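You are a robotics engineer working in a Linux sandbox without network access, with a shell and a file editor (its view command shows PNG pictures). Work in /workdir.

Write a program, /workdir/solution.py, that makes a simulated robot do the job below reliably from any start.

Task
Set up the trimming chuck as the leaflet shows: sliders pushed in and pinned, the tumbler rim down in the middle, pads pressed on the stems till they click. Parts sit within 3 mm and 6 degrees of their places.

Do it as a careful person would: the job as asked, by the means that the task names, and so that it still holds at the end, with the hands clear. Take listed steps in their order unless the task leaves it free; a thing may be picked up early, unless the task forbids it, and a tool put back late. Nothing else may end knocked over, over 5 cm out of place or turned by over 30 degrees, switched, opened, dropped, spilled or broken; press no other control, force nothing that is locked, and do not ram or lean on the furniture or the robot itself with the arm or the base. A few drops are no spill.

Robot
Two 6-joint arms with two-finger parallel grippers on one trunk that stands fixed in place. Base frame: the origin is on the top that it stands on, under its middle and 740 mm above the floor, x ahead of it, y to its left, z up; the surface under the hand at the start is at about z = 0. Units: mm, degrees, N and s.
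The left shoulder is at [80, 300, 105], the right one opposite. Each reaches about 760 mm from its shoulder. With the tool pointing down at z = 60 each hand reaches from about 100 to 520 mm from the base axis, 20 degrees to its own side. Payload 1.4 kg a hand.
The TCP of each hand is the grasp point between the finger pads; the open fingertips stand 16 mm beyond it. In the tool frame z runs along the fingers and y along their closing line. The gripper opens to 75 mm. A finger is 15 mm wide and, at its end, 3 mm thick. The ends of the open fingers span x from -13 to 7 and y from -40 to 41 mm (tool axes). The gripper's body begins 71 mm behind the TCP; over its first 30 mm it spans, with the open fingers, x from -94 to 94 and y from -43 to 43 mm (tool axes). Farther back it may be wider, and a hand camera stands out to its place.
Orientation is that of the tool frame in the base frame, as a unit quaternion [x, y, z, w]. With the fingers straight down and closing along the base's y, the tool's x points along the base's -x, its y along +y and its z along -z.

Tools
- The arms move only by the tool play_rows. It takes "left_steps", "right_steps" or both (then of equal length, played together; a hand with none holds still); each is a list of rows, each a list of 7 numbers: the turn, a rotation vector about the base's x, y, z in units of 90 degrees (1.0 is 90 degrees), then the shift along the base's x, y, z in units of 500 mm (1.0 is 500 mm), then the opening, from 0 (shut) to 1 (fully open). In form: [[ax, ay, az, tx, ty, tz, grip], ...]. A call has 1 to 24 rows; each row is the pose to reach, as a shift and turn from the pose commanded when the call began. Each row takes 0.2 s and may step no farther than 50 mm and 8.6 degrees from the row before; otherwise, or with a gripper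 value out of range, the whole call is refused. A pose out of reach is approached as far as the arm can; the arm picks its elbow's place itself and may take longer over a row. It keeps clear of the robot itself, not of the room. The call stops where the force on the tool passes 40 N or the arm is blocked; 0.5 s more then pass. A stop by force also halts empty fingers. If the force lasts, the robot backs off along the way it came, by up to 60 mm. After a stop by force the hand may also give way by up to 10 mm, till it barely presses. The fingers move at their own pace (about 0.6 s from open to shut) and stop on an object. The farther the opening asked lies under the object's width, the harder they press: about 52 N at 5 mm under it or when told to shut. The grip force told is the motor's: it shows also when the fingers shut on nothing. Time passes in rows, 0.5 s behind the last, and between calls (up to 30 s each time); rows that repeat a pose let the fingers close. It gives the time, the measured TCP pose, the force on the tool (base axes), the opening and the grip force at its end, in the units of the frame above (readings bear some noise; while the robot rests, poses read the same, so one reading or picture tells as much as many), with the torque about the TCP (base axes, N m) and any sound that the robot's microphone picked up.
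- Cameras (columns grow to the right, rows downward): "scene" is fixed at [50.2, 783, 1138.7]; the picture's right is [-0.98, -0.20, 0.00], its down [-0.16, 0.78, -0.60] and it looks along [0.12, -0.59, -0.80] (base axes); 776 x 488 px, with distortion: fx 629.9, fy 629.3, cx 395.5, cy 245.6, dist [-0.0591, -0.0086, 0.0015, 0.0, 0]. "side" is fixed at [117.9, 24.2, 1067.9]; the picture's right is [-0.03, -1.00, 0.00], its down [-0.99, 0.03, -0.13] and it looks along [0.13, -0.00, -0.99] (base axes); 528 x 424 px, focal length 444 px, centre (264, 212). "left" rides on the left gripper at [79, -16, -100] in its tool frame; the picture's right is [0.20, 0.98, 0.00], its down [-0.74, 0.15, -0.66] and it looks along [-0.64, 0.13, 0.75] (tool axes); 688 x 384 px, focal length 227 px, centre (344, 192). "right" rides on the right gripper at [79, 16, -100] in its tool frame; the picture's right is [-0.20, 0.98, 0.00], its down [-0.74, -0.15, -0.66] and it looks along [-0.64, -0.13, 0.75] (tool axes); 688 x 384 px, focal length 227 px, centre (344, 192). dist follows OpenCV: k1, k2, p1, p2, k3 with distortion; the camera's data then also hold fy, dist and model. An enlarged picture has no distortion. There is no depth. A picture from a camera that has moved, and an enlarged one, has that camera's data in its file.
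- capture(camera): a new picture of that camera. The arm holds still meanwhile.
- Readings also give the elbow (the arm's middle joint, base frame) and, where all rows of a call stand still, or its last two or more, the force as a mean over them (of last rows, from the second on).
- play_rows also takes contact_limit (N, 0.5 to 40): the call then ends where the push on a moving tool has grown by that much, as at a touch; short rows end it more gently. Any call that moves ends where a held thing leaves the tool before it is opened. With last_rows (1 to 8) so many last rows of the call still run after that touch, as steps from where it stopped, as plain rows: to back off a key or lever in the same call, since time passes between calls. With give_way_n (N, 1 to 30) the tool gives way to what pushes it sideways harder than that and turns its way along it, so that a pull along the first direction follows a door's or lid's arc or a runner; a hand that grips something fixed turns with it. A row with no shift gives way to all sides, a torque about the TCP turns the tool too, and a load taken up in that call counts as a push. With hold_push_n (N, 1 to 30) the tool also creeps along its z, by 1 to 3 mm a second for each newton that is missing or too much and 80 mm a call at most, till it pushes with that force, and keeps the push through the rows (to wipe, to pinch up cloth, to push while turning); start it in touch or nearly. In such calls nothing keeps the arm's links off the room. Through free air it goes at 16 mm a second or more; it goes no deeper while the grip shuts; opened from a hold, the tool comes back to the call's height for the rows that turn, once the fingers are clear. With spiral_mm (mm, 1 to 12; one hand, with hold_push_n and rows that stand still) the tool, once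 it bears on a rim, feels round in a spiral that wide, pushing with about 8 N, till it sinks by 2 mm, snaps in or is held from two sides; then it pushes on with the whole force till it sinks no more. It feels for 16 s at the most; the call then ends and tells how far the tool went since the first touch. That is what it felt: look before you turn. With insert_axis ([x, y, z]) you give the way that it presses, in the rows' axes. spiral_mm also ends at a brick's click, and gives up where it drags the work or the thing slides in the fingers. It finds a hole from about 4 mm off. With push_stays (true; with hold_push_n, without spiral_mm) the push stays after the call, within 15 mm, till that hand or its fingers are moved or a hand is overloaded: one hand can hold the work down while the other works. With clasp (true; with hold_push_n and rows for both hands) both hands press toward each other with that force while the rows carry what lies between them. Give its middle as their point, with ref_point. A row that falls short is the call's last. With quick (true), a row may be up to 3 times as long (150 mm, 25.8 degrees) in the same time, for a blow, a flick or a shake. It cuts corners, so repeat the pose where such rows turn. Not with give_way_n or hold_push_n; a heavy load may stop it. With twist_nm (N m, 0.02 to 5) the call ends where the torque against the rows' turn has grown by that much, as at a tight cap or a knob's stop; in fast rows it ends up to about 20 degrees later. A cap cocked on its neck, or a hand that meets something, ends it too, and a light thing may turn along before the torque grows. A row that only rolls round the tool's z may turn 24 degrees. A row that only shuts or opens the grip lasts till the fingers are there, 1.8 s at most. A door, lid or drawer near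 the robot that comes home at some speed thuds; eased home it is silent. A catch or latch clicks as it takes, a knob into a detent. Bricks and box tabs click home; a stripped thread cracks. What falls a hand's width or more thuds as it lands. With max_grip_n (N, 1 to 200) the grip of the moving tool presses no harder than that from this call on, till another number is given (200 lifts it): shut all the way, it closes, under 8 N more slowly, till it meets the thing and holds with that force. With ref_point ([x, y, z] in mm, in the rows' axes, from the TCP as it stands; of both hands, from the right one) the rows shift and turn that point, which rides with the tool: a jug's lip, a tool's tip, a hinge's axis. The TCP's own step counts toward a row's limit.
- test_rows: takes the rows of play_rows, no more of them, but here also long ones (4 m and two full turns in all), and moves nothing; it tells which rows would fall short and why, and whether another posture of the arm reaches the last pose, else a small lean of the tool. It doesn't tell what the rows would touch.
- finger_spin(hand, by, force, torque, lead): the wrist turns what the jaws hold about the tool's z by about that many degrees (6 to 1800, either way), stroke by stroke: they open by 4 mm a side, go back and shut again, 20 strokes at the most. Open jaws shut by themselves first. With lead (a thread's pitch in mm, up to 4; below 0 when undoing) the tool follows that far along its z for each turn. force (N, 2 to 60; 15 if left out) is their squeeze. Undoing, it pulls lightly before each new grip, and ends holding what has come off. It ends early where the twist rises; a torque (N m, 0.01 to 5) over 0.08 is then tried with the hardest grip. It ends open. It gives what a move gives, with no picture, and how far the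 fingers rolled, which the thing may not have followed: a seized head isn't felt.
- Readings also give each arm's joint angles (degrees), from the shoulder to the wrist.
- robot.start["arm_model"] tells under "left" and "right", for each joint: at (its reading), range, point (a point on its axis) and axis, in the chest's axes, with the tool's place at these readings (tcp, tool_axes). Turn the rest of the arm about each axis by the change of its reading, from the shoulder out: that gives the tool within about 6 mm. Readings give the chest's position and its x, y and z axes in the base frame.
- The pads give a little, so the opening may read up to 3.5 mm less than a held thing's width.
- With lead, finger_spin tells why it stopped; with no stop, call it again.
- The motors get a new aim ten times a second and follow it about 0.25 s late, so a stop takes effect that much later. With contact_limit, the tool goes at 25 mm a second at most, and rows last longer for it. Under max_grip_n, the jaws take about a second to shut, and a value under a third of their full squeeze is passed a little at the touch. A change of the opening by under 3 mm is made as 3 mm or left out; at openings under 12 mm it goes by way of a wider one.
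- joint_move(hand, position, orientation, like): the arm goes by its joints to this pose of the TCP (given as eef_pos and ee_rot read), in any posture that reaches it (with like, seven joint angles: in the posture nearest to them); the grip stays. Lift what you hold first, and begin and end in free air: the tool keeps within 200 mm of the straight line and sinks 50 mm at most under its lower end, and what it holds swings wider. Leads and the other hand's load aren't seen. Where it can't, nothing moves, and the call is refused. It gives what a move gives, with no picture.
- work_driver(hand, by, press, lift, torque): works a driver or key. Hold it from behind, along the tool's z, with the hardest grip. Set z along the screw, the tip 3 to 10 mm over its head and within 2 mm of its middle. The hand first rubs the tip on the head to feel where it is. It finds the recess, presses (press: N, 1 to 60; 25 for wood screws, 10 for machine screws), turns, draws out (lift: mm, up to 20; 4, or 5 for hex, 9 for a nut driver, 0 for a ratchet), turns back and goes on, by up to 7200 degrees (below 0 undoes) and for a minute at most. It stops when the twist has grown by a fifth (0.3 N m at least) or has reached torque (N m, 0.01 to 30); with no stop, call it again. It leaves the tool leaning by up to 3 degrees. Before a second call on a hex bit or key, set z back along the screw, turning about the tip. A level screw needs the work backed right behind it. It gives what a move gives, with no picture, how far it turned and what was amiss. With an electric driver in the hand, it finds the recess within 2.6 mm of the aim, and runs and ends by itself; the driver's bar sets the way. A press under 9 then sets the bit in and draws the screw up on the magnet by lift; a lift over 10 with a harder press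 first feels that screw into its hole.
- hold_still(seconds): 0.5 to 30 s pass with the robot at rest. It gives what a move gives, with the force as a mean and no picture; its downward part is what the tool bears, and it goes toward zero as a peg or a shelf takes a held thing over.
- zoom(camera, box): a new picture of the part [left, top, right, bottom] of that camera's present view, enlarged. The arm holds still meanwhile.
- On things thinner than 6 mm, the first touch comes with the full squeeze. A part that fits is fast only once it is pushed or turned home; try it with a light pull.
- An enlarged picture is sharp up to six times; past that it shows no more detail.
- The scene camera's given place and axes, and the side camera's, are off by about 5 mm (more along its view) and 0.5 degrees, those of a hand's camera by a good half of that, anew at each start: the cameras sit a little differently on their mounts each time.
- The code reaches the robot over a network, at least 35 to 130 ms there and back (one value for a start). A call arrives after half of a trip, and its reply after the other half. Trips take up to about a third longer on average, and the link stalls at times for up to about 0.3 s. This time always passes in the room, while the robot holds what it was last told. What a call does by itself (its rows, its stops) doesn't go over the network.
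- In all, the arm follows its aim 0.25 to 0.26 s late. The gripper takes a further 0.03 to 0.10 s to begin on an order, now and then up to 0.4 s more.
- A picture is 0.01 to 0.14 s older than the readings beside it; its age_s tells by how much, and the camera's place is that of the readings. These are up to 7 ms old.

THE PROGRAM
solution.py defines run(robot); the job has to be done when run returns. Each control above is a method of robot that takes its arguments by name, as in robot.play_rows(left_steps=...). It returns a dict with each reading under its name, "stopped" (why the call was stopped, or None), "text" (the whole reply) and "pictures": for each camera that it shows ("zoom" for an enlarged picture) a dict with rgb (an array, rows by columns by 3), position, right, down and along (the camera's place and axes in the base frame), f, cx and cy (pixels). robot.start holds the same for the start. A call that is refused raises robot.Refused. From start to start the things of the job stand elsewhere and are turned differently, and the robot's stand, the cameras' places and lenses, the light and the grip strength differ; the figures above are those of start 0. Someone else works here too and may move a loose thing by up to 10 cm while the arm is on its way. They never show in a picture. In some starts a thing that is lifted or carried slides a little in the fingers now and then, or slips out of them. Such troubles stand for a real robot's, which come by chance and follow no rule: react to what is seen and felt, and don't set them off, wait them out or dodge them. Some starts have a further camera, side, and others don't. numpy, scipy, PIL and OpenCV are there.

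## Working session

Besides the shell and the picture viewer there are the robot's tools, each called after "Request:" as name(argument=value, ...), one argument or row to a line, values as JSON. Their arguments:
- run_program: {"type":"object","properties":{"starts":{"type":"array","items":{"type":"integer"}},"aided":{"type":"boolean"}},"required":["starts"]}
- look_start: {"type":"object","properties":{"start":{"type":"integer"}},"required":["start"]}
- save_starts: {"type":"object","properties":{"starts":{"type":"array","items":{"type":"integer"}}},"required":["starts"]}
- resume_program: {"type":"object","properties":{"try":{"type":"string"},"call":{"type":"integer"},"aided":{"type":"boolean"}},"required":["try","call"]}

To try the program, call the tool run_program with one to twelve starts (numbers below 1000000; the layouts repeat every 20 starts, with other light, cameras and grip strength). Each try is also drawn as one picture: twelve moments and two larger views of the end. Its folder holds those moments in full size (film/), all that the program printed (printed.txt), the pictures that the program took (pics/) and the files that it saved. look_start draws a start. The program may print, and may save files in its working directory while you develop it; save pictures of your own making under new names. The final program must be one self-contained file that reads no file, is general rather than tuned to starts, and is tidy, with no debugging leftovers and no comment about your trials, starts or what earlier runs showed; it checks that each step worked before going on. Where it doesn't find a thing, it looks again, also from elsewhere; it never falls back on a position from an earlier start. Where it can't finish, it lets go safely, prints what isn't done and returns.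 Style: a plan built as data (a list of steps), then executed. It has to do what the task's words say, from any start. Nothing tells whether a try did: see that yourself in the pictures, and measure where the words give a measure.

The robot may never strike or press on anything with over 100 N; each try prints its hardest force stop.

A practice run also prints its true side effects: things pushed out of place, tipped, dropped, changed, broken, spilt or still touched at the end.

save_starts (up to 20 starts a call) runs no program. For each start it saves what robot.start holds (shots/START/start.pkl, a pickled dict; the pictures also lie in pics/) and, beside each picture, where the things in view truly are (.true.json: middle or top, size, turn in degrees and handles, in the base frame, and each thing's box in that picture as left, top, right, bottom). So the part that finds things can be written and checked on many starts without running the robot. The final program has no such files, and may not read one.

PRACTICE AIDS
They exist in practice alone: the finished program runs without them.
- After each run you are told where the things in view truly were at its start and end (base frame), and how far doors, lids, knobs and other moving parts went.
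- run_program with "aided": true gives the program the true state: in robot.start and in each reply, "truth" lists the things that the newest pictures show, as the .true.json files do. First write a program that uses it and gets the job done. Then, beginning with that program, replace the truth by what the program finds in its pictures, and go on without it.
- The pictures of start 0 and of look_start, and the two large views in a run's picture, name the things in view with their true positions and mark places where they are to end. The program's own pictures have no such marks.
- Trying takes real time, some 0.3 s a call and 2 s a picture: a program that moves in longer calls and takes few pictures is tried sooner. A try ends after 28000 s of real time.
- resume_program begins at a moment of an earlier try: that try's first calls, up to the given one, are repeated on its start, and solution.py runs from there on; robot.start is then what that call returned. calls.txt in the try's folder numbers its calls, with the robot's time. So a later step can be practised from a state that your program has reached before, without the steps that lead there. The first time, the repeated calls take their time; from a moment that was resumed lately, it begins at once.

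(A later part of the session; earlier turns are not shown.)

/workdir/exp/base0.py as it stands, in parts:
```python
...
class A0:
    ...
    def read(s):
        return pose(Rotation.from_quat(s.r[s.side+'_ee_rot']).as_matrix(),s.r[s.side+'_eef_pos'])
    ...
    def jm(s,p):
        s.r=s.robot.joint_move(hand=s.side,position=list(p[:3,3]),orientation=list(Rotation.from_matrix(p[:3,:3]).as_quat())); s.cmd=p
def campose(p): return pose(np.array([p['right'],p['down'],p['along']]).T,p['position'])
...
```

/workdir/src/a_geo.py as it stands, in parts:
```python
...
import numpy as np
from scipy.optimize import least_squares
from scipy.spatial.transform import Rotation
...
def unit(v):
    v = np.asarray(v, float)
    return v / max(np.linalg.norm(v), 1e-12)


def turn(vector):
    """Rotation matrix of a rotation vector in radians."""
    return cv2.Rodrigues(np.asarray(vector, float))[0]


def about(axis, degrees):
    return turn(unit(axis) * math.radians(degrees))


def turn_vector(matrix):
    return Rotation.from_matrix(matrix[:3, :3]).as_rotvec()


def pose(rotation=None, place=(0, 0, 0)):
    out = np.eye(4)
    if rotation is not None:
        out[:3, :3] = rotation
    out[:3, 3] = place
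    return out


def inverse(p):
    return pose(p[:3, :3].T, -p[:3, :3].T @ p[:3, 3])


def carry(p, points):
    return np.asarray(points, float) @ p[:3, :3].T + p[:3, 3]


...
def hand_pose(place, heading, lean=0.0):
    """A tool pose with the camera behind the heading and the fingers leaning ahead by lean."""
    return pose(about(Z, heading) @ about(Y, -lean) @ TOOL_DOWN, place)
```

View /workdir/v/a.png

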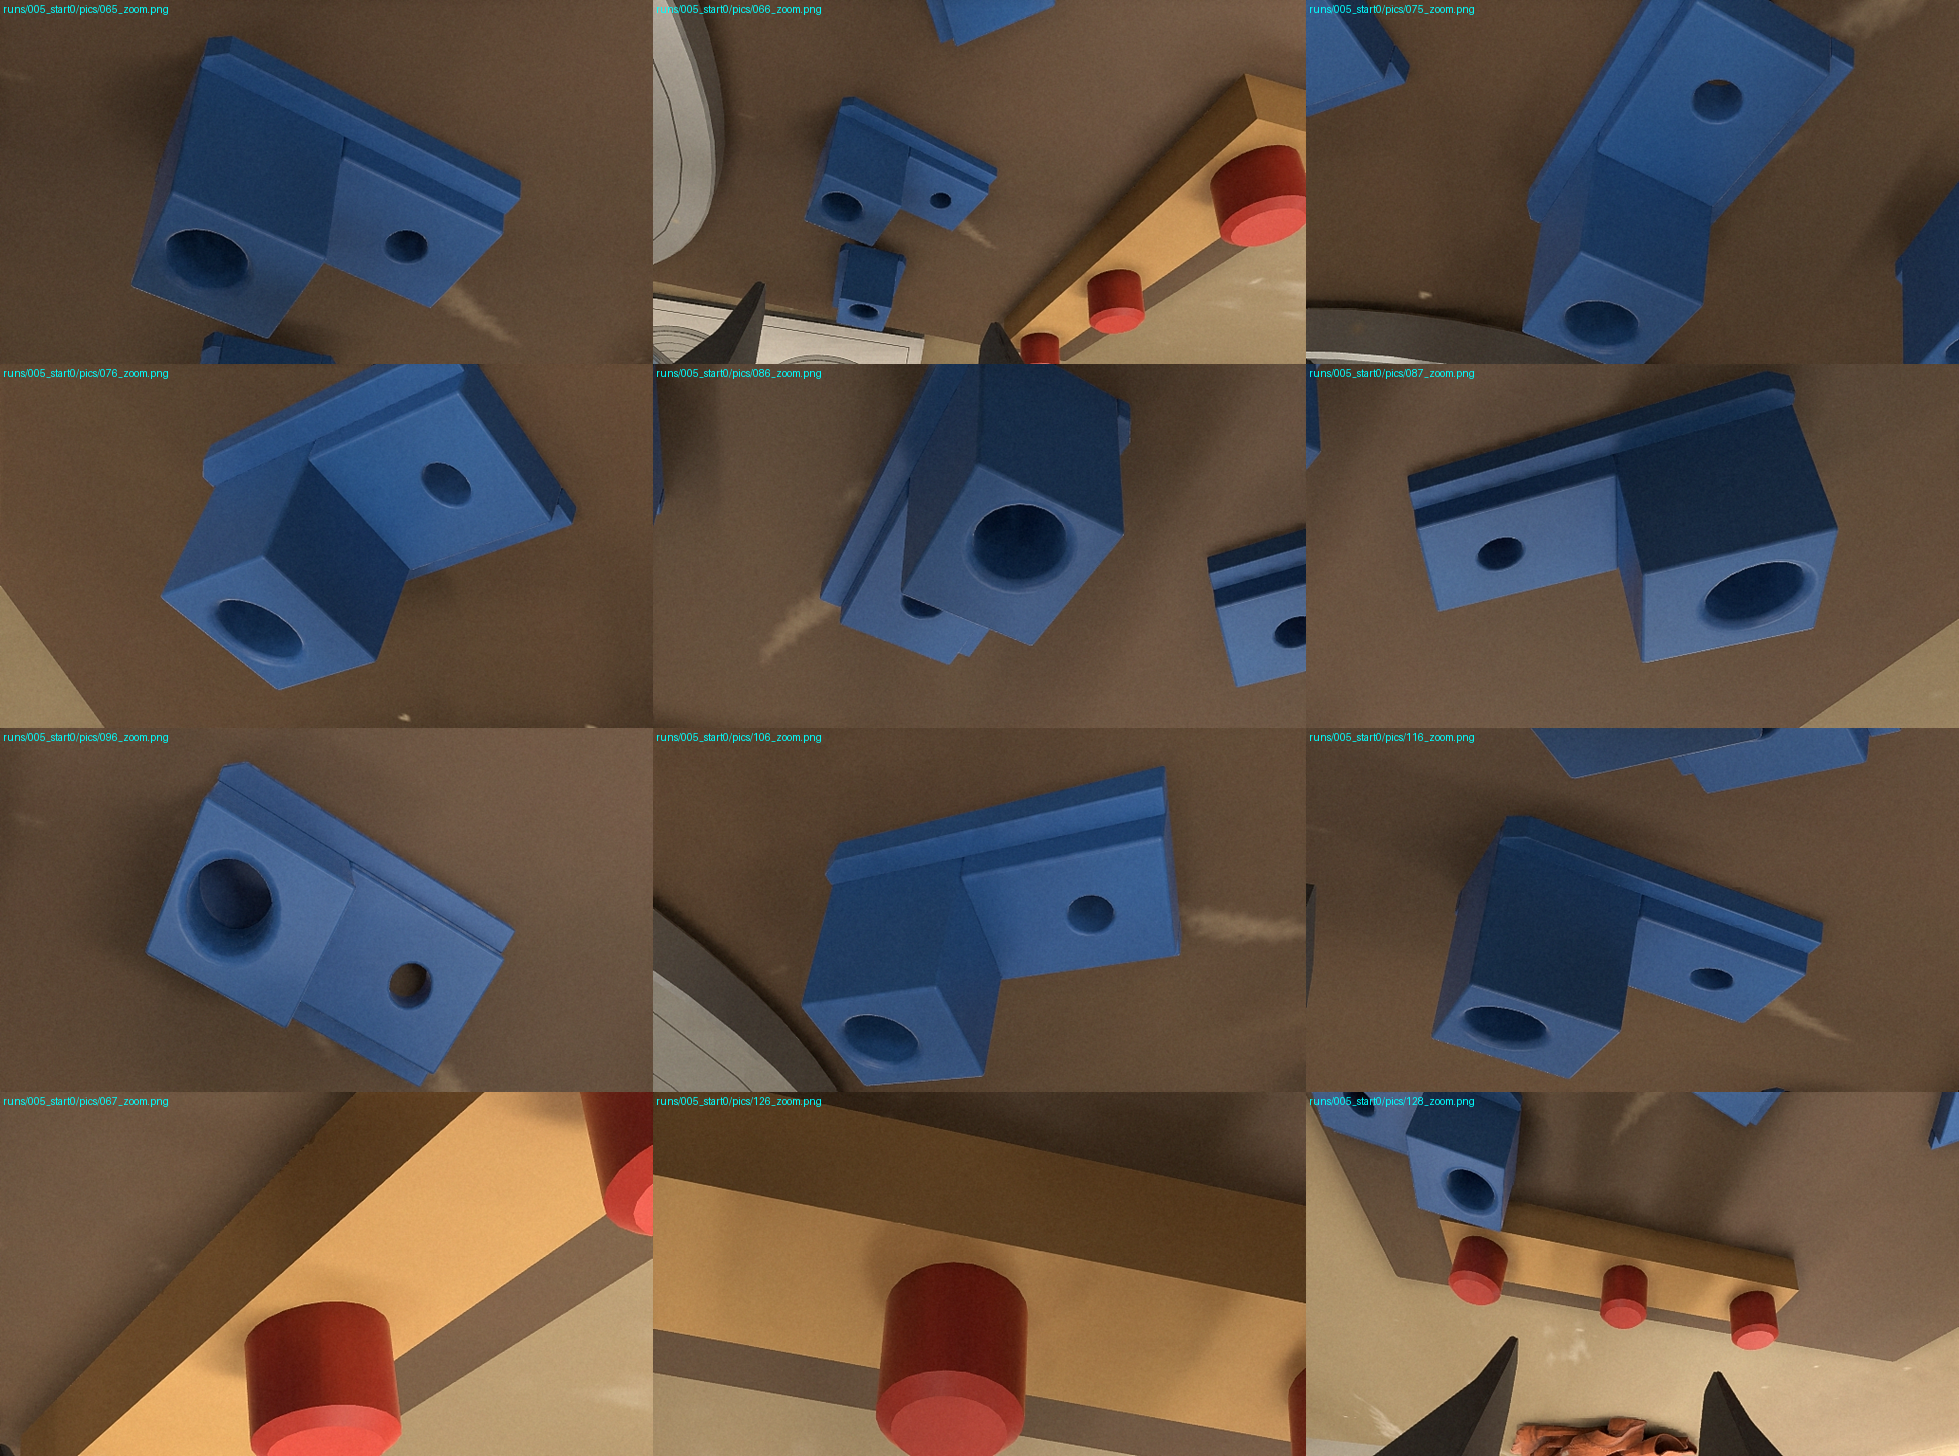

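View /workdir/v/b.png

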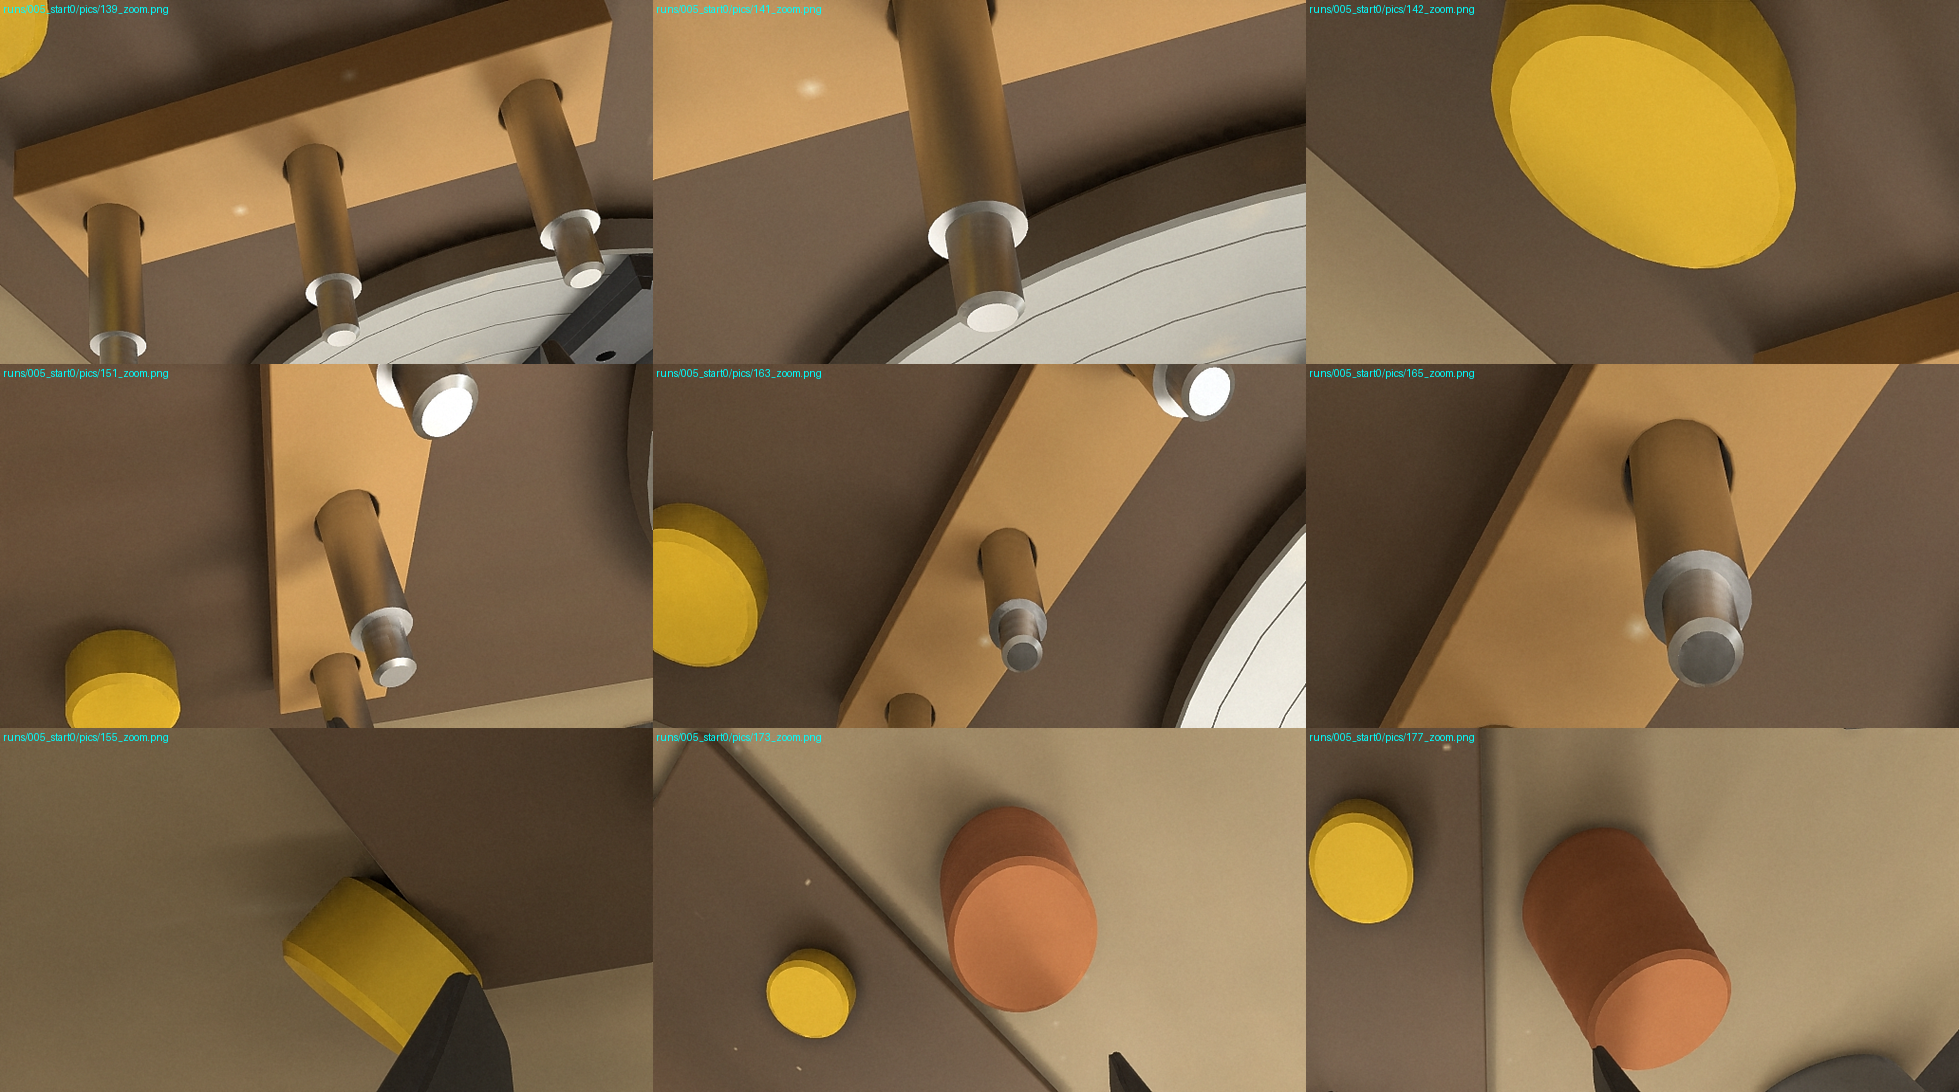

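```bash
cd /workdir
cat > src/b_fit.py <<'E'


# ---------------------------------------------------------------- shapes

class Block:
    """A convex solid, given by its corners."""

    def __init__(self, corners):
        self.corners = np.asarray(corners, float)
        planes = ConvexHull(self.corners).equations
        self.planes = planes[np.unique(planes.round(5), axis=0, return_index=True)[1]]
        self.middle = (self.corners.min(0) + self.corners.max(0)) / 2
        self.radius = np.linalg.norm(self.corners - self.middle, axis=1).max()

    def gap(self, points):
        """A lower bound of each point's distance; below zero inside."""
        return (points @ self.planes[:, :3].T + self.planes[:, 3]).max(-1)

    def hides(self, points, eye, grown=0.0):
        """Which points the block covers, seen from the eye."""
        rays = eye - points
        share = np.clip(((self.middle - points) * rays).sum(1) / (rays * rays).sum(1), 0, 1)
        near = np.linalg.norm(points + rays * share[:, None] - self.middle, axis=1) < self.radius + 2 * abs(grown)
        out = np.zeros(len(points), bool)
        if near.any():
            height = points[near] @ self.planes[:, :3].T + self.planes[:, 3] - grown
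            rate = rays[near] @ self.planes[:, :3].T
            cross = -height / np.where(np.abs(rate) < 1e-9, 1e-9, rate)
            enter = np.where(rate <= -1e-9, cross, 0).max(1)
            leave = np.where(rate > -1e-9, cross, 1).min(1)
            out[near] = np.maximum(enter, 0) < np.minimum(leave, 1)
        return out


def box(x, y, z):
    return np.array(list(itertools.product(x, y, z)), float)


def circle(radius, z, count=24, phase=0.0):
    a = np.radians(phase) + np.arange(count) * 2 * np.pi / count
    return np.c_[radius * np.cos(a), radius * np.sin(a), np.full(count, float(z))]


def loop(corners):
    return list(zip(corners, np.roll(corners, -1, 0)))


def box_edges(corners):
    return [(corners[i], corners[i | bit]) for i in range(8) for bit in (1, 2, 4) if not i & bit]


class Shape:
    """Convex blocks with the edges, drawn lines and round walls that a camera sees of them."""

    def __init__(self, blocks, edges=(), lines=(), walls=(), spacing=1.5):
        self.blocks = [Block(corners) for corners in blocks]
        self.walls = walls
        self.spacing = spacing
        points, tangents, drawn = [np.zeros((0, 3))], [np.zeros((0, 3))], []
        for is_line, group in enumerate((edges, lines)):
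            for a, b in group:
                a, b = np.asarray(a, float), np.asarray(b, float)
                count = max(1, int(np.linalg.norm(b - a) / spacing))
                points.append(a + np.outer((np.arange(count) + 0.5) / count, b - a))
                tangents.append(np.tile(unit(b - a), (count, 1)))
                drawn += [is_line] * count
        self.points, self.tangents = np.vstack(points), np.vstack(tangents)
        self.drawn = np.array(drawn, bool)
        self.corners = np.vstack([block.corners for block in self.blocks])
        self.middle = (self.corners.min(0) + self.corners.max(0)) / 2
        self.radius = np.linalg.norm(self.corners - self.middle, axis=1).max()

    def gap(self, points):
        return np.min([block.gap(points) for block in self.blocks], 0)

    def hides(self, points, eye, grown=0.0):
        out = np.zeros(len(points), bool)
        for block in self.blocks:
            out |= block.hides(points, eye, grown)
        return out

    def outline(self, eye):
        """Points on all edges and on the limbs of the round walls, their tangents, and which are drawn lines."""
        points, tangents = [self.points], [self.tangents]
        out, bearing = max(math.hypot(eye[0], eye[1]), 1e-6), math.atan2(eye[1], eye[0])
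        for r0, z0, r1, z1 in self.walls:
            cosine = (r0 + (r1 - r0) * (eye[2] - z0) / (z1 - z0)) / out
            if abs(cosine) < 0.98:
                count = max(2, int(abs(z1 - z0) / self.spacing * 1.5))
                for a in (bearing - math.acos(cosine), bearing + math.acos(cosine)):
                    low = np.array([r0 * math.cos(a), r0 * math.sin(a), z0])
                    high = np.array([r1 * math.cos(a), r1 * math.sin(a), z1])
                    points.append(low + np.outer((np.arange(count) + 0.5) / count, high - low))
                    tangents.append(np.tile(unit(high - low), (count, 1)))
        points = np.vstack(points)
        return points, np.vstack(tangents), np.r_[self.drawn, np.zeros(len(points) - len(self.drawn), bool)]


def turned_shape(sections, rims, spacing=1.0):
    """A body of revolution: each section is a convex profile of (radius, z), each rim a visible circle."""
    blocks = [np.vstack([circle(r, z) for r, z in section]) for section in sections]
    edges = [edge for r, z in rims for edge in loop(circle(r, z, 48))]
    walls = [(*a, *b) for section in sections for a, b in zip(section, section[1:]) if b[1] - a[1] > 3]
    return Shape(blocks, edges, walls=walls, spacing=spacing)


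# ---------------------------------------------------------------- pictures

class View:
    """A picture without distortion, its camera's pose, and the placed shapes that may stand in front."""

    def __init__(self, picture):
        self.f, self.cx, self.cy = picture["f"], picture["cx"] - 0.5, picture["cy"] - 0.5
        self.rgb = np.ascontiguousarray(picture["rgb"])
        if picture.get("dist") is not None:
            lens = np.array([[self.f, 0, self.cx], [0, picture.get("fy", self.f), self.cy], [0, 0, 1]])
            plain = np.array([[self.f, 0, self.cx], [0, self.f, self.cy], [0, 0, 1]])
            self.rgb = cv2.undistort(self.rgb, lens, np.asarray(picture["dist"], float), None, plain)
        u, _, vt = np.linalg.svd(np.array([picture["right"], picture["down"], picture["along"]]).T)
        self.told = pose(u @ vt, picture["position"])
        self.camera = self.told
        self.height, self.width = self.rgb.shape[:2]
        self.screens = []
        self.layers = {}

    def smooth(self):
        if "smooth" not in self.layers:
            self.layers["smooth"] = cv2.GaussianBlur(self.rgb.astype(np.float32), (0, 0), 0.7)
        return self.layers["smooth"]

    def project(self, points):
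        local = carry(inverse(self.camera), points)
        depth = np.maximum(local[..., 2:], 1e-3)
        return local[..., :2] / depth * self.f + (self.cx, self.cy)

    def rays(self, pixels):
        flat = (np.asarray(pixels, float) - (self.cx, self.cy)) / self.f
        return np.concatenate([flat, np.ones_like(flat[..., :1])], -1) @ self.camera[:3, :3].T

    def at_height(self, pixels, z):
        rays = self.rays(pixels)
        return self.camera[:3, 3] + rays * ((z - self.camera[2, 3]) / np.minimum(rays[..., 2:], -1e-3))

    def inside(self, pixels, border=2):
        return ((pixels >= border) & (pixels < (self.width - 1 - border, self.height - 1 - border))).all(-1)

    def shows(self, points, border=2):
        """Which points lie in the picture with nothing known in front of them."""
        seen = self.inside(self.project(points), border)
        for shape, at, grown in self.screens:
            back = inverse(at)
            seen[seen] = ~shape.hides(carry(back, points[seen]), carry(back, self.camera[:3, 3]), grown)
        return seen


def sample(image, pixels):
    flat = np.ascontiguousarray(pixels.reshape(len(pixels), -1, 2), np.float32)
    values = cv2.remap(image, flat, None, cv2.INTER_LINEAR, borderMode=cv2.BORDER_REPLICATE)
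    return values.reshape(pixels.shape[:-1] + image.shape[2:])


# ---------------------------------------------------------------- fitting shapes to edges

def seen_outline(shape, at, view):
    """The part of a shape's outline that a view shows, in the shape's own frame."""
    eye = carry(inverse(at), view.camera[:3, 3])
    points, tangents, drawn = shape.outline(eye)
    seen = view.shows(carry(at, points), 4)
    seen[seen] = ~shape.hides(points[seen], eye, -0.12)
    return points[seen], tangents[seen], drawn[seen]


def find_edges(view, points, tangents, drawn, reach):
    """Looks across each model edge for edges in the picture: gives pixel, normal, and the best offsets and strengths."""
    pixels = view.project(points)
    along = view.project(points + 0.1 * tangents) - pixels
    along /= np.maximum(np.linalg.norm(along, axis=1, keepdims=True), 1e-9)
    normals = np.c_[-along[:, 1], along[:, 0]]
    steps = np.arange(-int(reach) - 3, int(reach) + 4)
    grid = (pixels[:, None, None] + normals[:, None, None] * steps[None, :, None, None]
            + along[:, None, None] * np.array([-2.0, -1, 0, 1, 2])[None, None, :, None])
    profile = sample(view.smooth(), grid).mean(2)
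    light = 60 + profile.mean((1, 2))[:, None]
    step = np.linalg.norm(profile[:, 3:-1] - profile[:, 1:-3], axis=2)
    grey = profile.mean(2)
    line = np.maximum(grey[:, 4:] + grey[:, :-4] - 2 * grey[:, 2:-2], 0)
    response = np.where(drawn[:, None], line, step) * 120 / light
    before, middle, after = response[:, :-2], response[:, 1:-1], response[:, 2:]
    peaks = np.where((middle >= before) & (middle > after), middle, 0)
    offsets = steps[3:-3] + 0.5 * (before - after) / np.minimum(before + after - 2 * middle, -1e-6)
    best = np.argsort(-peaks, axis=1)[:, :3]
    return pixels, normals, np.take_along_axis(offsets, best, 1), np.take_along_axis(peaks, best, 1)


def moved(at, step, pivot):
    """A pose after a turn step[:3] about the pivot and a shift step[3:]."""
    rotation = turn(step[:3])
    return pose(rotation @ at[:3, :3], pivot + rotation @ (at[:3, 3] - pivot) + step[3:])


def belief(degrees, mm, axes=None):
    """Information matrix of a pose whose turns and shifts along the given axes are known so well."""
    spread = np.r_[np.radians(np.broadcast_to(degrees, 3)), np.broadcast_to(mm, 3)]
    frame = np.kron(np.eye(2), np.eye(3) if axes is None else axes)
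    return frame @ np.diag(spread ** -2.0) @ frame.T


class Fit:
    """A fitted pose, the share of its outline that the pictures confirm, and how well they fix it."""

    def __init__(self, at, support=0.0, count=0, information=None):
        self.at, self.support, self.count, self.information = at, support, count, information


def edge_terms(view, points, normals, pivot):
    """Change of each point's pixel along its normal for a turn about the pivot and a shift."""
    local = carry(inverse(view.camera), points)
    pull = np.c_[normals, -(normals * local[:, :2]).sum(1) / local[:, 2]] * (view.f / local[:, 2:])
    pull = pull @ view.camera[:3, :3].T
    return np.c_[np.cross(points - pivot, pull), pull]


def fit_edges(shape, at, views, prior, reaches, pivot=None, expected=None):
    """Moves a shape till its outline lies on the pictures' edges; reaches are the search widths in pixels."""
    expected = at if expected is None else expected
    anchor = carry(inverse(at), carry(at, shape.middle) if pivot is None else pivot)
    result = Fit(at)
    for reach in reaches:
        found = []
        for view in views:
            points, tangents, drawn = seen_outline(shape, at, view)
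            if len(points) >= 5:
                found.append((view, points, *find_edges(view, carry(at, points), tangents @ at[:3, :3].T, drawn, reach)))
        if not found:
            return Fit(at)
        for width in reach * np.array([0.8, 0.6, 0.45, 0.35, 0.35]):
            centre = carry(at, anchor)
            information, pull, confirmed = np.zeros((6, 6)), np.zeros(6), []
            for view, points, pixels, normals, offsets, strengths in found:
                placed = carry(at, points)
                misses = offsets - ((view.project(placed) - pixels) * normals).sum(1)[:, None]
                trust = strengths ** 2 / (strengths ** 2 + 100) / (1 + (misses / width) ** 2) ** 2
                pick = trust.argmax(1)[:, None]
                miss, weight, strength = (np.take_along_axis(a, pick, 1)[:, 0] for a in (misses, trust, strengths))
                terms = edge_terms(view, placed, normals, centre)
                weight = weight / (1.0 + width ** 2)
                information += (terms * weight[:, None]).T @ terms
                pull += terms.T @ (weight * miss)
                confirmed.append((np.abs(miss) < max(1.0, view.f / 700)) & (strength > 5))
            drift = np.r_[turn_vector(at[:3, :3] @ expected[:3, :3].T), centre - carry(expected, anchor)]
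            at = moved(at, np.linalg.solve(information + prior, pull - prior @ drift), centre)
        confirmed = np.concatenate(confirmed)
        result = Fit(at, confirmed.mean(), int(confirmed.sum()), information)
    return result
E
sed -i 's/^from scipy.optimize import least_squares/from scipy.optimize import least_squares\nfrom scipy.spatial import ConvexHull/' src/a_geo.py
cat > tools/dbg.py <<'E'
import pickle
from PIL import Image
np.set_printoptions(precision=2,suppress=True,linewidth=200)
def overlay(view,items,scale=1,gain=1.0,label=None):
    im=np.clip((view.rgb/255.)**(1/gain)*255,0,255).astype(np.uint8)
    im=cv2.resize(im,None,fx=scale,fy=scale,interpolation=cv2.INTER_CUBIC)
    for k,(shape,at) in enumerate(items):
        p,_,_=seen_outline(shape,at,view)
        for u in (view.project(carry(at,p))+0.5)*scale-0.5:
            cv2.circle(im,(int(round(u[0]*16)),int(round(u[1]*16))),10,[(0,255,0),(255,0,255),(0,255,255)][k%3],-1,cv2.LINE_AA,4)
    if label: cv2.putText(im,label,(4,14),0,0.5,(255,255,0),1,cv2.LINE_AA)
    return im
def grid(ims,cols,out,scale=1):
    h=max(i.shape[0] for i in ims);w=max(i.shape[1] for i in ims)
    M=np.zeros((h*((len(ims)+cols-1)//cols),w*cols,3),np.uint8)
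    for k,i in enumerate(ims): M[k//cols*h:k//cols*h+i.shape[0],k%cols*w:k%cols*w+i.shape[1]]=i
    if scale!=1: M=cv2.resize(M,None,fx=scale,fy=scale,interpolation=cv2.INTER_AREA)
    Image.fromarray(M).save(out)
E
cat > /tmp/t.py <<'E'
for f in 'src/a_geo.py src/b_fit.py exp/base0.py tools/dbg.py'.split(): exec(open(f).read())
import json
def load(f):
    p=json.load(open(f+'.json')); p['rgb']=np.array(Image.open(f+'.png').convert('RGB')); return p
v=View(load('runs/002_start0/pics/006_zoom'))
blocks=[box((-140,140),(-310,310),(0,12)),np.vstack([circle(120,12,48),circle(120,24,48)])]
edges=loop(circle(120,23,64)); lines=[e for r in (50,70,90,110) for e in loop(circle(r,24,64))]
for k in range(3):
    c=box((32,118),(-20,20),(24,38))@about(Z,120*k).T; blocks.append(c); edges+=box_edges(c)
S=Shape(blocks,edges,lines,spacing=3)
at=pose(None,[355,50,0])
F=fit_edges(S,at,[v],belief(.1,[10,10,1]),[20,12,8,4,3]); print(F.at,F.support)
g=np.stack(np.meshgrid(np.arange(-130,130,.2),np.arange(-130,130,.2)),-1)
P=np.concatenate([g,np.full(g.shape[:2]+(1,),24.)],-1)
top=sample(v.smooth(),v.project(carry(F.at,P)))
a=np.radians(np.arange(0,360,.25)); r=np.arange(25,125,.15)
P=np.stack([np.outer(r,np.cos(a)),np.outer(r,np.sin(a)),np.full((len(r),len(a)),24.)],-1)
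pol=sample(v.smooth(),v.project(carry(F.at,P)))
grid([pol.astype(np.uint8)],1,'v/a.png')
E
python3 /tmp/t.py
```

```text
[[  1.     0.     0.   354.82]
 [ -0.     1.    -0.    59.41]
 [ -0.     0.     1.    -0.49]
 [  0.     0.     0.     1.  ]] 0.9661016949152542
```

View /workdir/v/a.png

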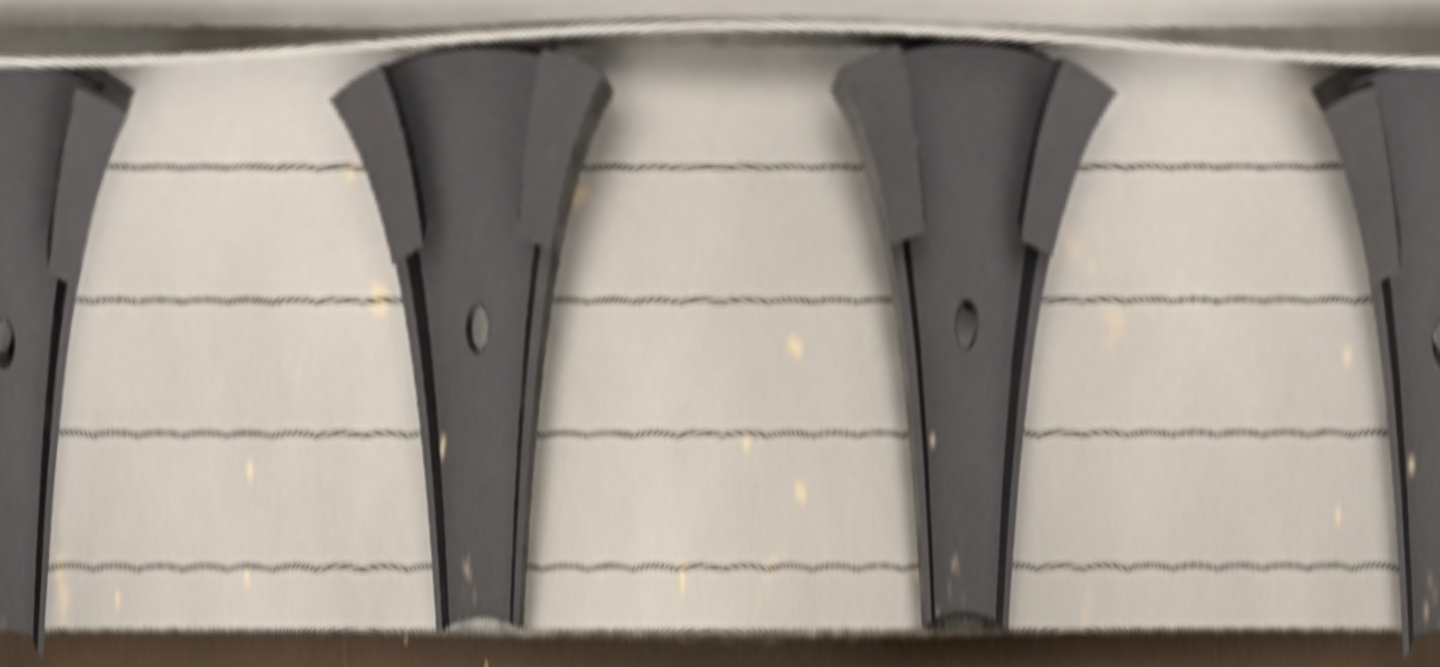

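```bash
cd /workdir; cat > tools/ba.py <<'E'
def bundle(builders,params,obs,free,reach=3,rounds=3,verbose=True):
    """obs: list of dict(shape=name, key=posekey, view=View); poses dict key->pose in obs[i]['poses']; priors by key"""
    poses=obs[0]['poses']
    for it in range(rounds):
        shapes={n:b(params) for n,b in builders.items()}
        alt={k:{n:b({**params,k:params[k]+1e-4}) for n,b in builders.items()} for k in free}
        keys=sorted(set(o['key'] for o in obs)); K=len(free); N=K+6*len(keys)
        H=np.zeros((N,N)); g=np.zeros(N); res=[]
        for o in obs:
            S,v,at=shapes[o['shape']],o['view'],poses[o['key']]
            eye=carry(inverse(at),v.camera[:3,3]); P,T,D=S.outline(eye)
            seen=v.shows(carry(at,P),4); seen[seen]=~S.hides(P[seen],eye,-0.12)
            if seen.sum()<5: continue
            W=carry(at,P[seen]); px,nr,off,st=find_edges(v,W,T[seen]@at[:3,:3].T,D[seen],reach*o.get('k',1))
            w_=reach*0.4*o.get('k',1)
            tr=st**2/(st**2+100)/(1+(off/w_)**2)**2; pk=tr.argmax(1)[:,None]
            m,w=np.take_along_axis(off,pk,1)[:,0],np.take_along_axis(tr,pk,1)[:,0]
            J=np.zeros((len(m),N)); j=K+6*keys.index(o['key'])
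            J[:,j:j+6]=edge_terms(v,W,nr,at[:3,3])
            for i,k in enumerate(free):
                P2=alt[k][o['shape']].outline(eye)[0]
                if len(P2)==len(P): J[:,i]=((v.project(carry(at,P2[seen]))-px)*nr).sum(1)/1e-4
                else: print('count',k)
            H+=(J*w[:,None]).T@J; g+=J.T@(w*m); res.append((np.sqrt((w*m*m).sum()/w.sum())))
        H+=np.diag(np.r_[np.full(K,1.0),np.tile([100,100,100,.05,.05,.05],len(keys))])
        d=np.linalg.solve(H,g); sd=np.sqrt(np.diag(np.linalg.inv(H)))
        for i,k in enumerate(free): params[k]+=d[i]
        for i,k in enumerate(keys): poses[k]=moved(poses[k],d[K+6*i:K+6*i+6],poses[k][:3,3])
    if verbose: print('rms %.2f'%np.mean(res),' '.join('%s=%.2f(%.2f)'%(k,params[k],sd[i]) for i,k in enumerate(free)))
    return params
E
cat > tools/st1.py <<'E'
for f in 'src/a_geo.py src/b_fit.py exp/base0.py tools/dbg.py tools/ba.py'.split(): exec(open(f).read())
PAR=dict(bx=140.01,by=310.01,bz=12.01,pz=24.01,pc=1.21,pr=120.01,ro=31.51,ri=29.51,rz=40.01,c0=32.01,c1=118.01,cw=20.01,cf=32.01,wz=38.01,wi=16.01,wt=17.01,l1=62.01,li=12.01,lz=42.01,hx=74.01,hr=3.71,ph=0.01,
  px0=-40.01,px1=110.01,pw=15.01,pyy=265.01,prz=28.01,sx0=-30.01,sx1=110.01,sw=15.01,syy=-175.01,srz=28.01,l0=50.,l2=70.,l3=90.,l4=110.,n=28)
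def station(p):
    class q: pass
    q.__dict__; q=type('q',(),p)
    board=box((-q.bx,q.bx),(-q.by,q.by),(0,q.bz))
    r1=box((q.px0,q.px1),(q.pyy-q.pw,q.pyy+q.pw),(q.bz,q.prz)); r2=box((q.sx0,q.sx1),(q.syy-q.sw,q.syy+q.sw),(q.bz,q.srz))
    blocks=[board,r1,r2,np.vstack([circle(q.pr,q.bz,48),circle(q.pr,q.pz-q.pc,48),circle(q.pr-q.pc,q.pz,48)])]
    edges=[e for e in box_edges(board) if e[0][2]>1]+box_edges(r1)+box_edges(r2)+loop(circle(q.pr,q.pz-q.pc,64))
    lines=[e for r in (q.l0,q.l2,q.l3,q.l4) for e in loop(circle(r,q.pz,q.n,q.ph))]
    o0,o1,i0,i1=circle(q.ro,q.pz,12),circle(q.ro,q.rz,12),circle(q.ri,q.pz,12),circle(q.ri,q.rz,12)
    o0,o1,i0,i1=[circle(r,z,24) for r in (q.ro,q.ri) for z in (q.pz,q.rz)]
    for k in range(24): blocks.append(np.array([a[j%24] for a in (o0,o1,i0,i1) for j in (k,k+1)]))
    edges+=loop(circle(q.ro,q.rz,48))+loop(circle(q.ri,q.rz,48))
    for k in range(3):
        R=about(Z,120*k).T
        fl=box((q.c0,q.c1),(-q.cw,q.cw),(q.pz,q.cf)); B=[fl]; E=[]
        E+=[((q.c1,-q.cw,q.pz),(q.c1,q.cw,q.pz)),((q.c1,-q.wi,q.cf),(q.c1,q.wi,q.cf))]+loop(circle(q.hr,q.cf,12)+[q.hx,0,0])
        for s in(-1,1):
            B+=[np.array([(x,s*y,z) for x in(q.l1,q.c1) for y,z in((q.wi,q.cf),(q.cw,q.cf),(q.cw,q.wz),(q.wt,q.wz))]),box((q.c0,q.l1),(s*q.wi,s*q.cw),(q.cf,q.lz-3)),box((q.c0,q.l1),(s*q.li,s*q.cw),(q.lz-3,q.lz))]
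            E+=[((q.c0,s*q.cw,q.pz),(q.c1,s*q.cw,q.pz)),((q.l1,s*q.cw,q.wz),(q.c1,s*q.cw,q.wz)),((q.l1,s*q.wt,q.wz),(q.c1,s*q.wt,q.wz)),((q.l1,s*q.wi,q.cf),(q.c1,s*q.wi,q.cf)),
                ((q.c1,s*q.cw,q.pz),(q.c1,s*q.cw,q.wz)),((q.c0,s*q.cw,q.pz),(q.c0,s*q.cw,q.lz))]+loop(np.array([(q.c0,s*q.li,q.lz),(q.l1,s*q.li,q.lz),(q.l1,s*q.cw,q.lz),(q.c0,s*q.cw,q.lz)]))
        blocks+=[b@R for b in B]; edges+=[(np.array(a)@R,np.array(b)@R) for a,b in E]
    return Shape(blocks,edges,lines,spacing=3)
def regions():
    g=np.stack(np.meshgrid(np.arange(-168,169,8.),np.arange(-200,201,8.)),-1).reshape(-1,2); r=np.hypot(*g.T)
    loc=np.stack([g@about(Z,120*k)[:2,:2] for k in range(3)])
    lane=((loc[...,0]>30)&(np.abs(loc[...,1])<24)).any(0); core=((loc[...,0]>36)&(np.abs(loc[...,1])<17)).any(0)
    cl=[(r<117)&~lane&(r>38)|(r<22),core&(r<115),(r>124)&(r<160)&(np.abs(g[:,0])<138)]
    return [np.c_[g[c],np.full(c.sum(),z)] for c,z in zip(cl,(24,34,12))]
def coarse(view,at,pivot,rng,deg=4,mm=6):
    G=regions(); P=np.vstack(G); lab=np.concatenate([np.full(len(g),i) for i,g in enumerate(G)])
    img=np.log(cv2.GaussianBlur(view.rgb.astype(np.float32),(0,0),1.5)+10); img=np.dstack([img.mean(2),2*(img[...,0]-img[...,2])])
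    def score(steps):
        W=np.array([carry(moved(at,s,pivot)@np.eye(4),P) for s in steps]); px=view.project(W)
        ok=view.inside(px)&~((px[...,1]>150+abs(px[...,0]-344)*.2)&(abs(px[...,0]-344)<190)); V=sample(img,px)
        mean=lambda w:(V*w[...,None]).sum(1)/(w.sum(1)[:,None]+1)
        m=[mean(ok&(lab==i)) for i in range(3)]
        return (m[0][:,0]-m[1][:,0])+(m[0][:,0]-m[2][:,0])*.7+(m[2][:,1]-m[0][:,1])*.7
    sp=np.r_[np.radians([deg]*3),[mm]*3]; mu=np.zeros(6); C=np.diag(sp**2)
    for it in range(7):
        s=rng.multivariate_normal(mu,C,200); sc=score(s)-0.01*((s/sp)**2).sum(1); b=s[np.argsort(-sc)[:20]]
        mu=b.mean(0); C=np.cov(b.T)*1.3+np.diag(sp**2)*0.002
    return moved(at,mu,pivot)
if __name__=='__main__':
    rng=np.random.default_rng(0); S=station(PAR); ims=[]; out=[]
    log=pickle.load(open('runs/004_start0/log.pkl','rb')); log2=pickle.load(open('runs/005_start0/log.pkl','rb'))
    for l in log+log2:
        v=View(l.get('pic2') or l['full']); at=pose(None,[355,50,0]); pv=v.camera[:3,3]
        a=coarse(v,at,pv,rng); F=fit_edges(S,a,[v],belief(3,6),[8,6,4,3,2],pivot=pv)
        out.append(F.at); print('%.2f'%F.support,end=' '); ims.append(overlay(v,[(S,F.at)]))
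    pickle.dump(out,open('v/reg0.pkl','wb')); grid(ims[3::7],3,'v/a.png',.9)
E
time python3 tools/st1.py
```

```text
0.57 0.44 0.52 0.55 0.32 0.46 0.54 0.57 0.54 0.63 0.52 0.56 0.41 0.54 0.59 0.57 0.57 0.40 0.40 0.55 0.55 0.53 0.56 0.38 0.31 0.54 0.49 0.53 0.53 0.51 0.53 0.47 0.53 0.54 0.55 0.45 0.56 0.53 0.48 0.47 0.52 0.50 0.51 0.44 0.38 0.27 0.21 0.47 0.54 0.25 0.42 0.22 0.20 0.15 0.28 0.41 0.42 0.30 0.22 0.47 0.27 0.12 
real	0m17.148s
user	0m19.577s
sys	0m1.113s
```

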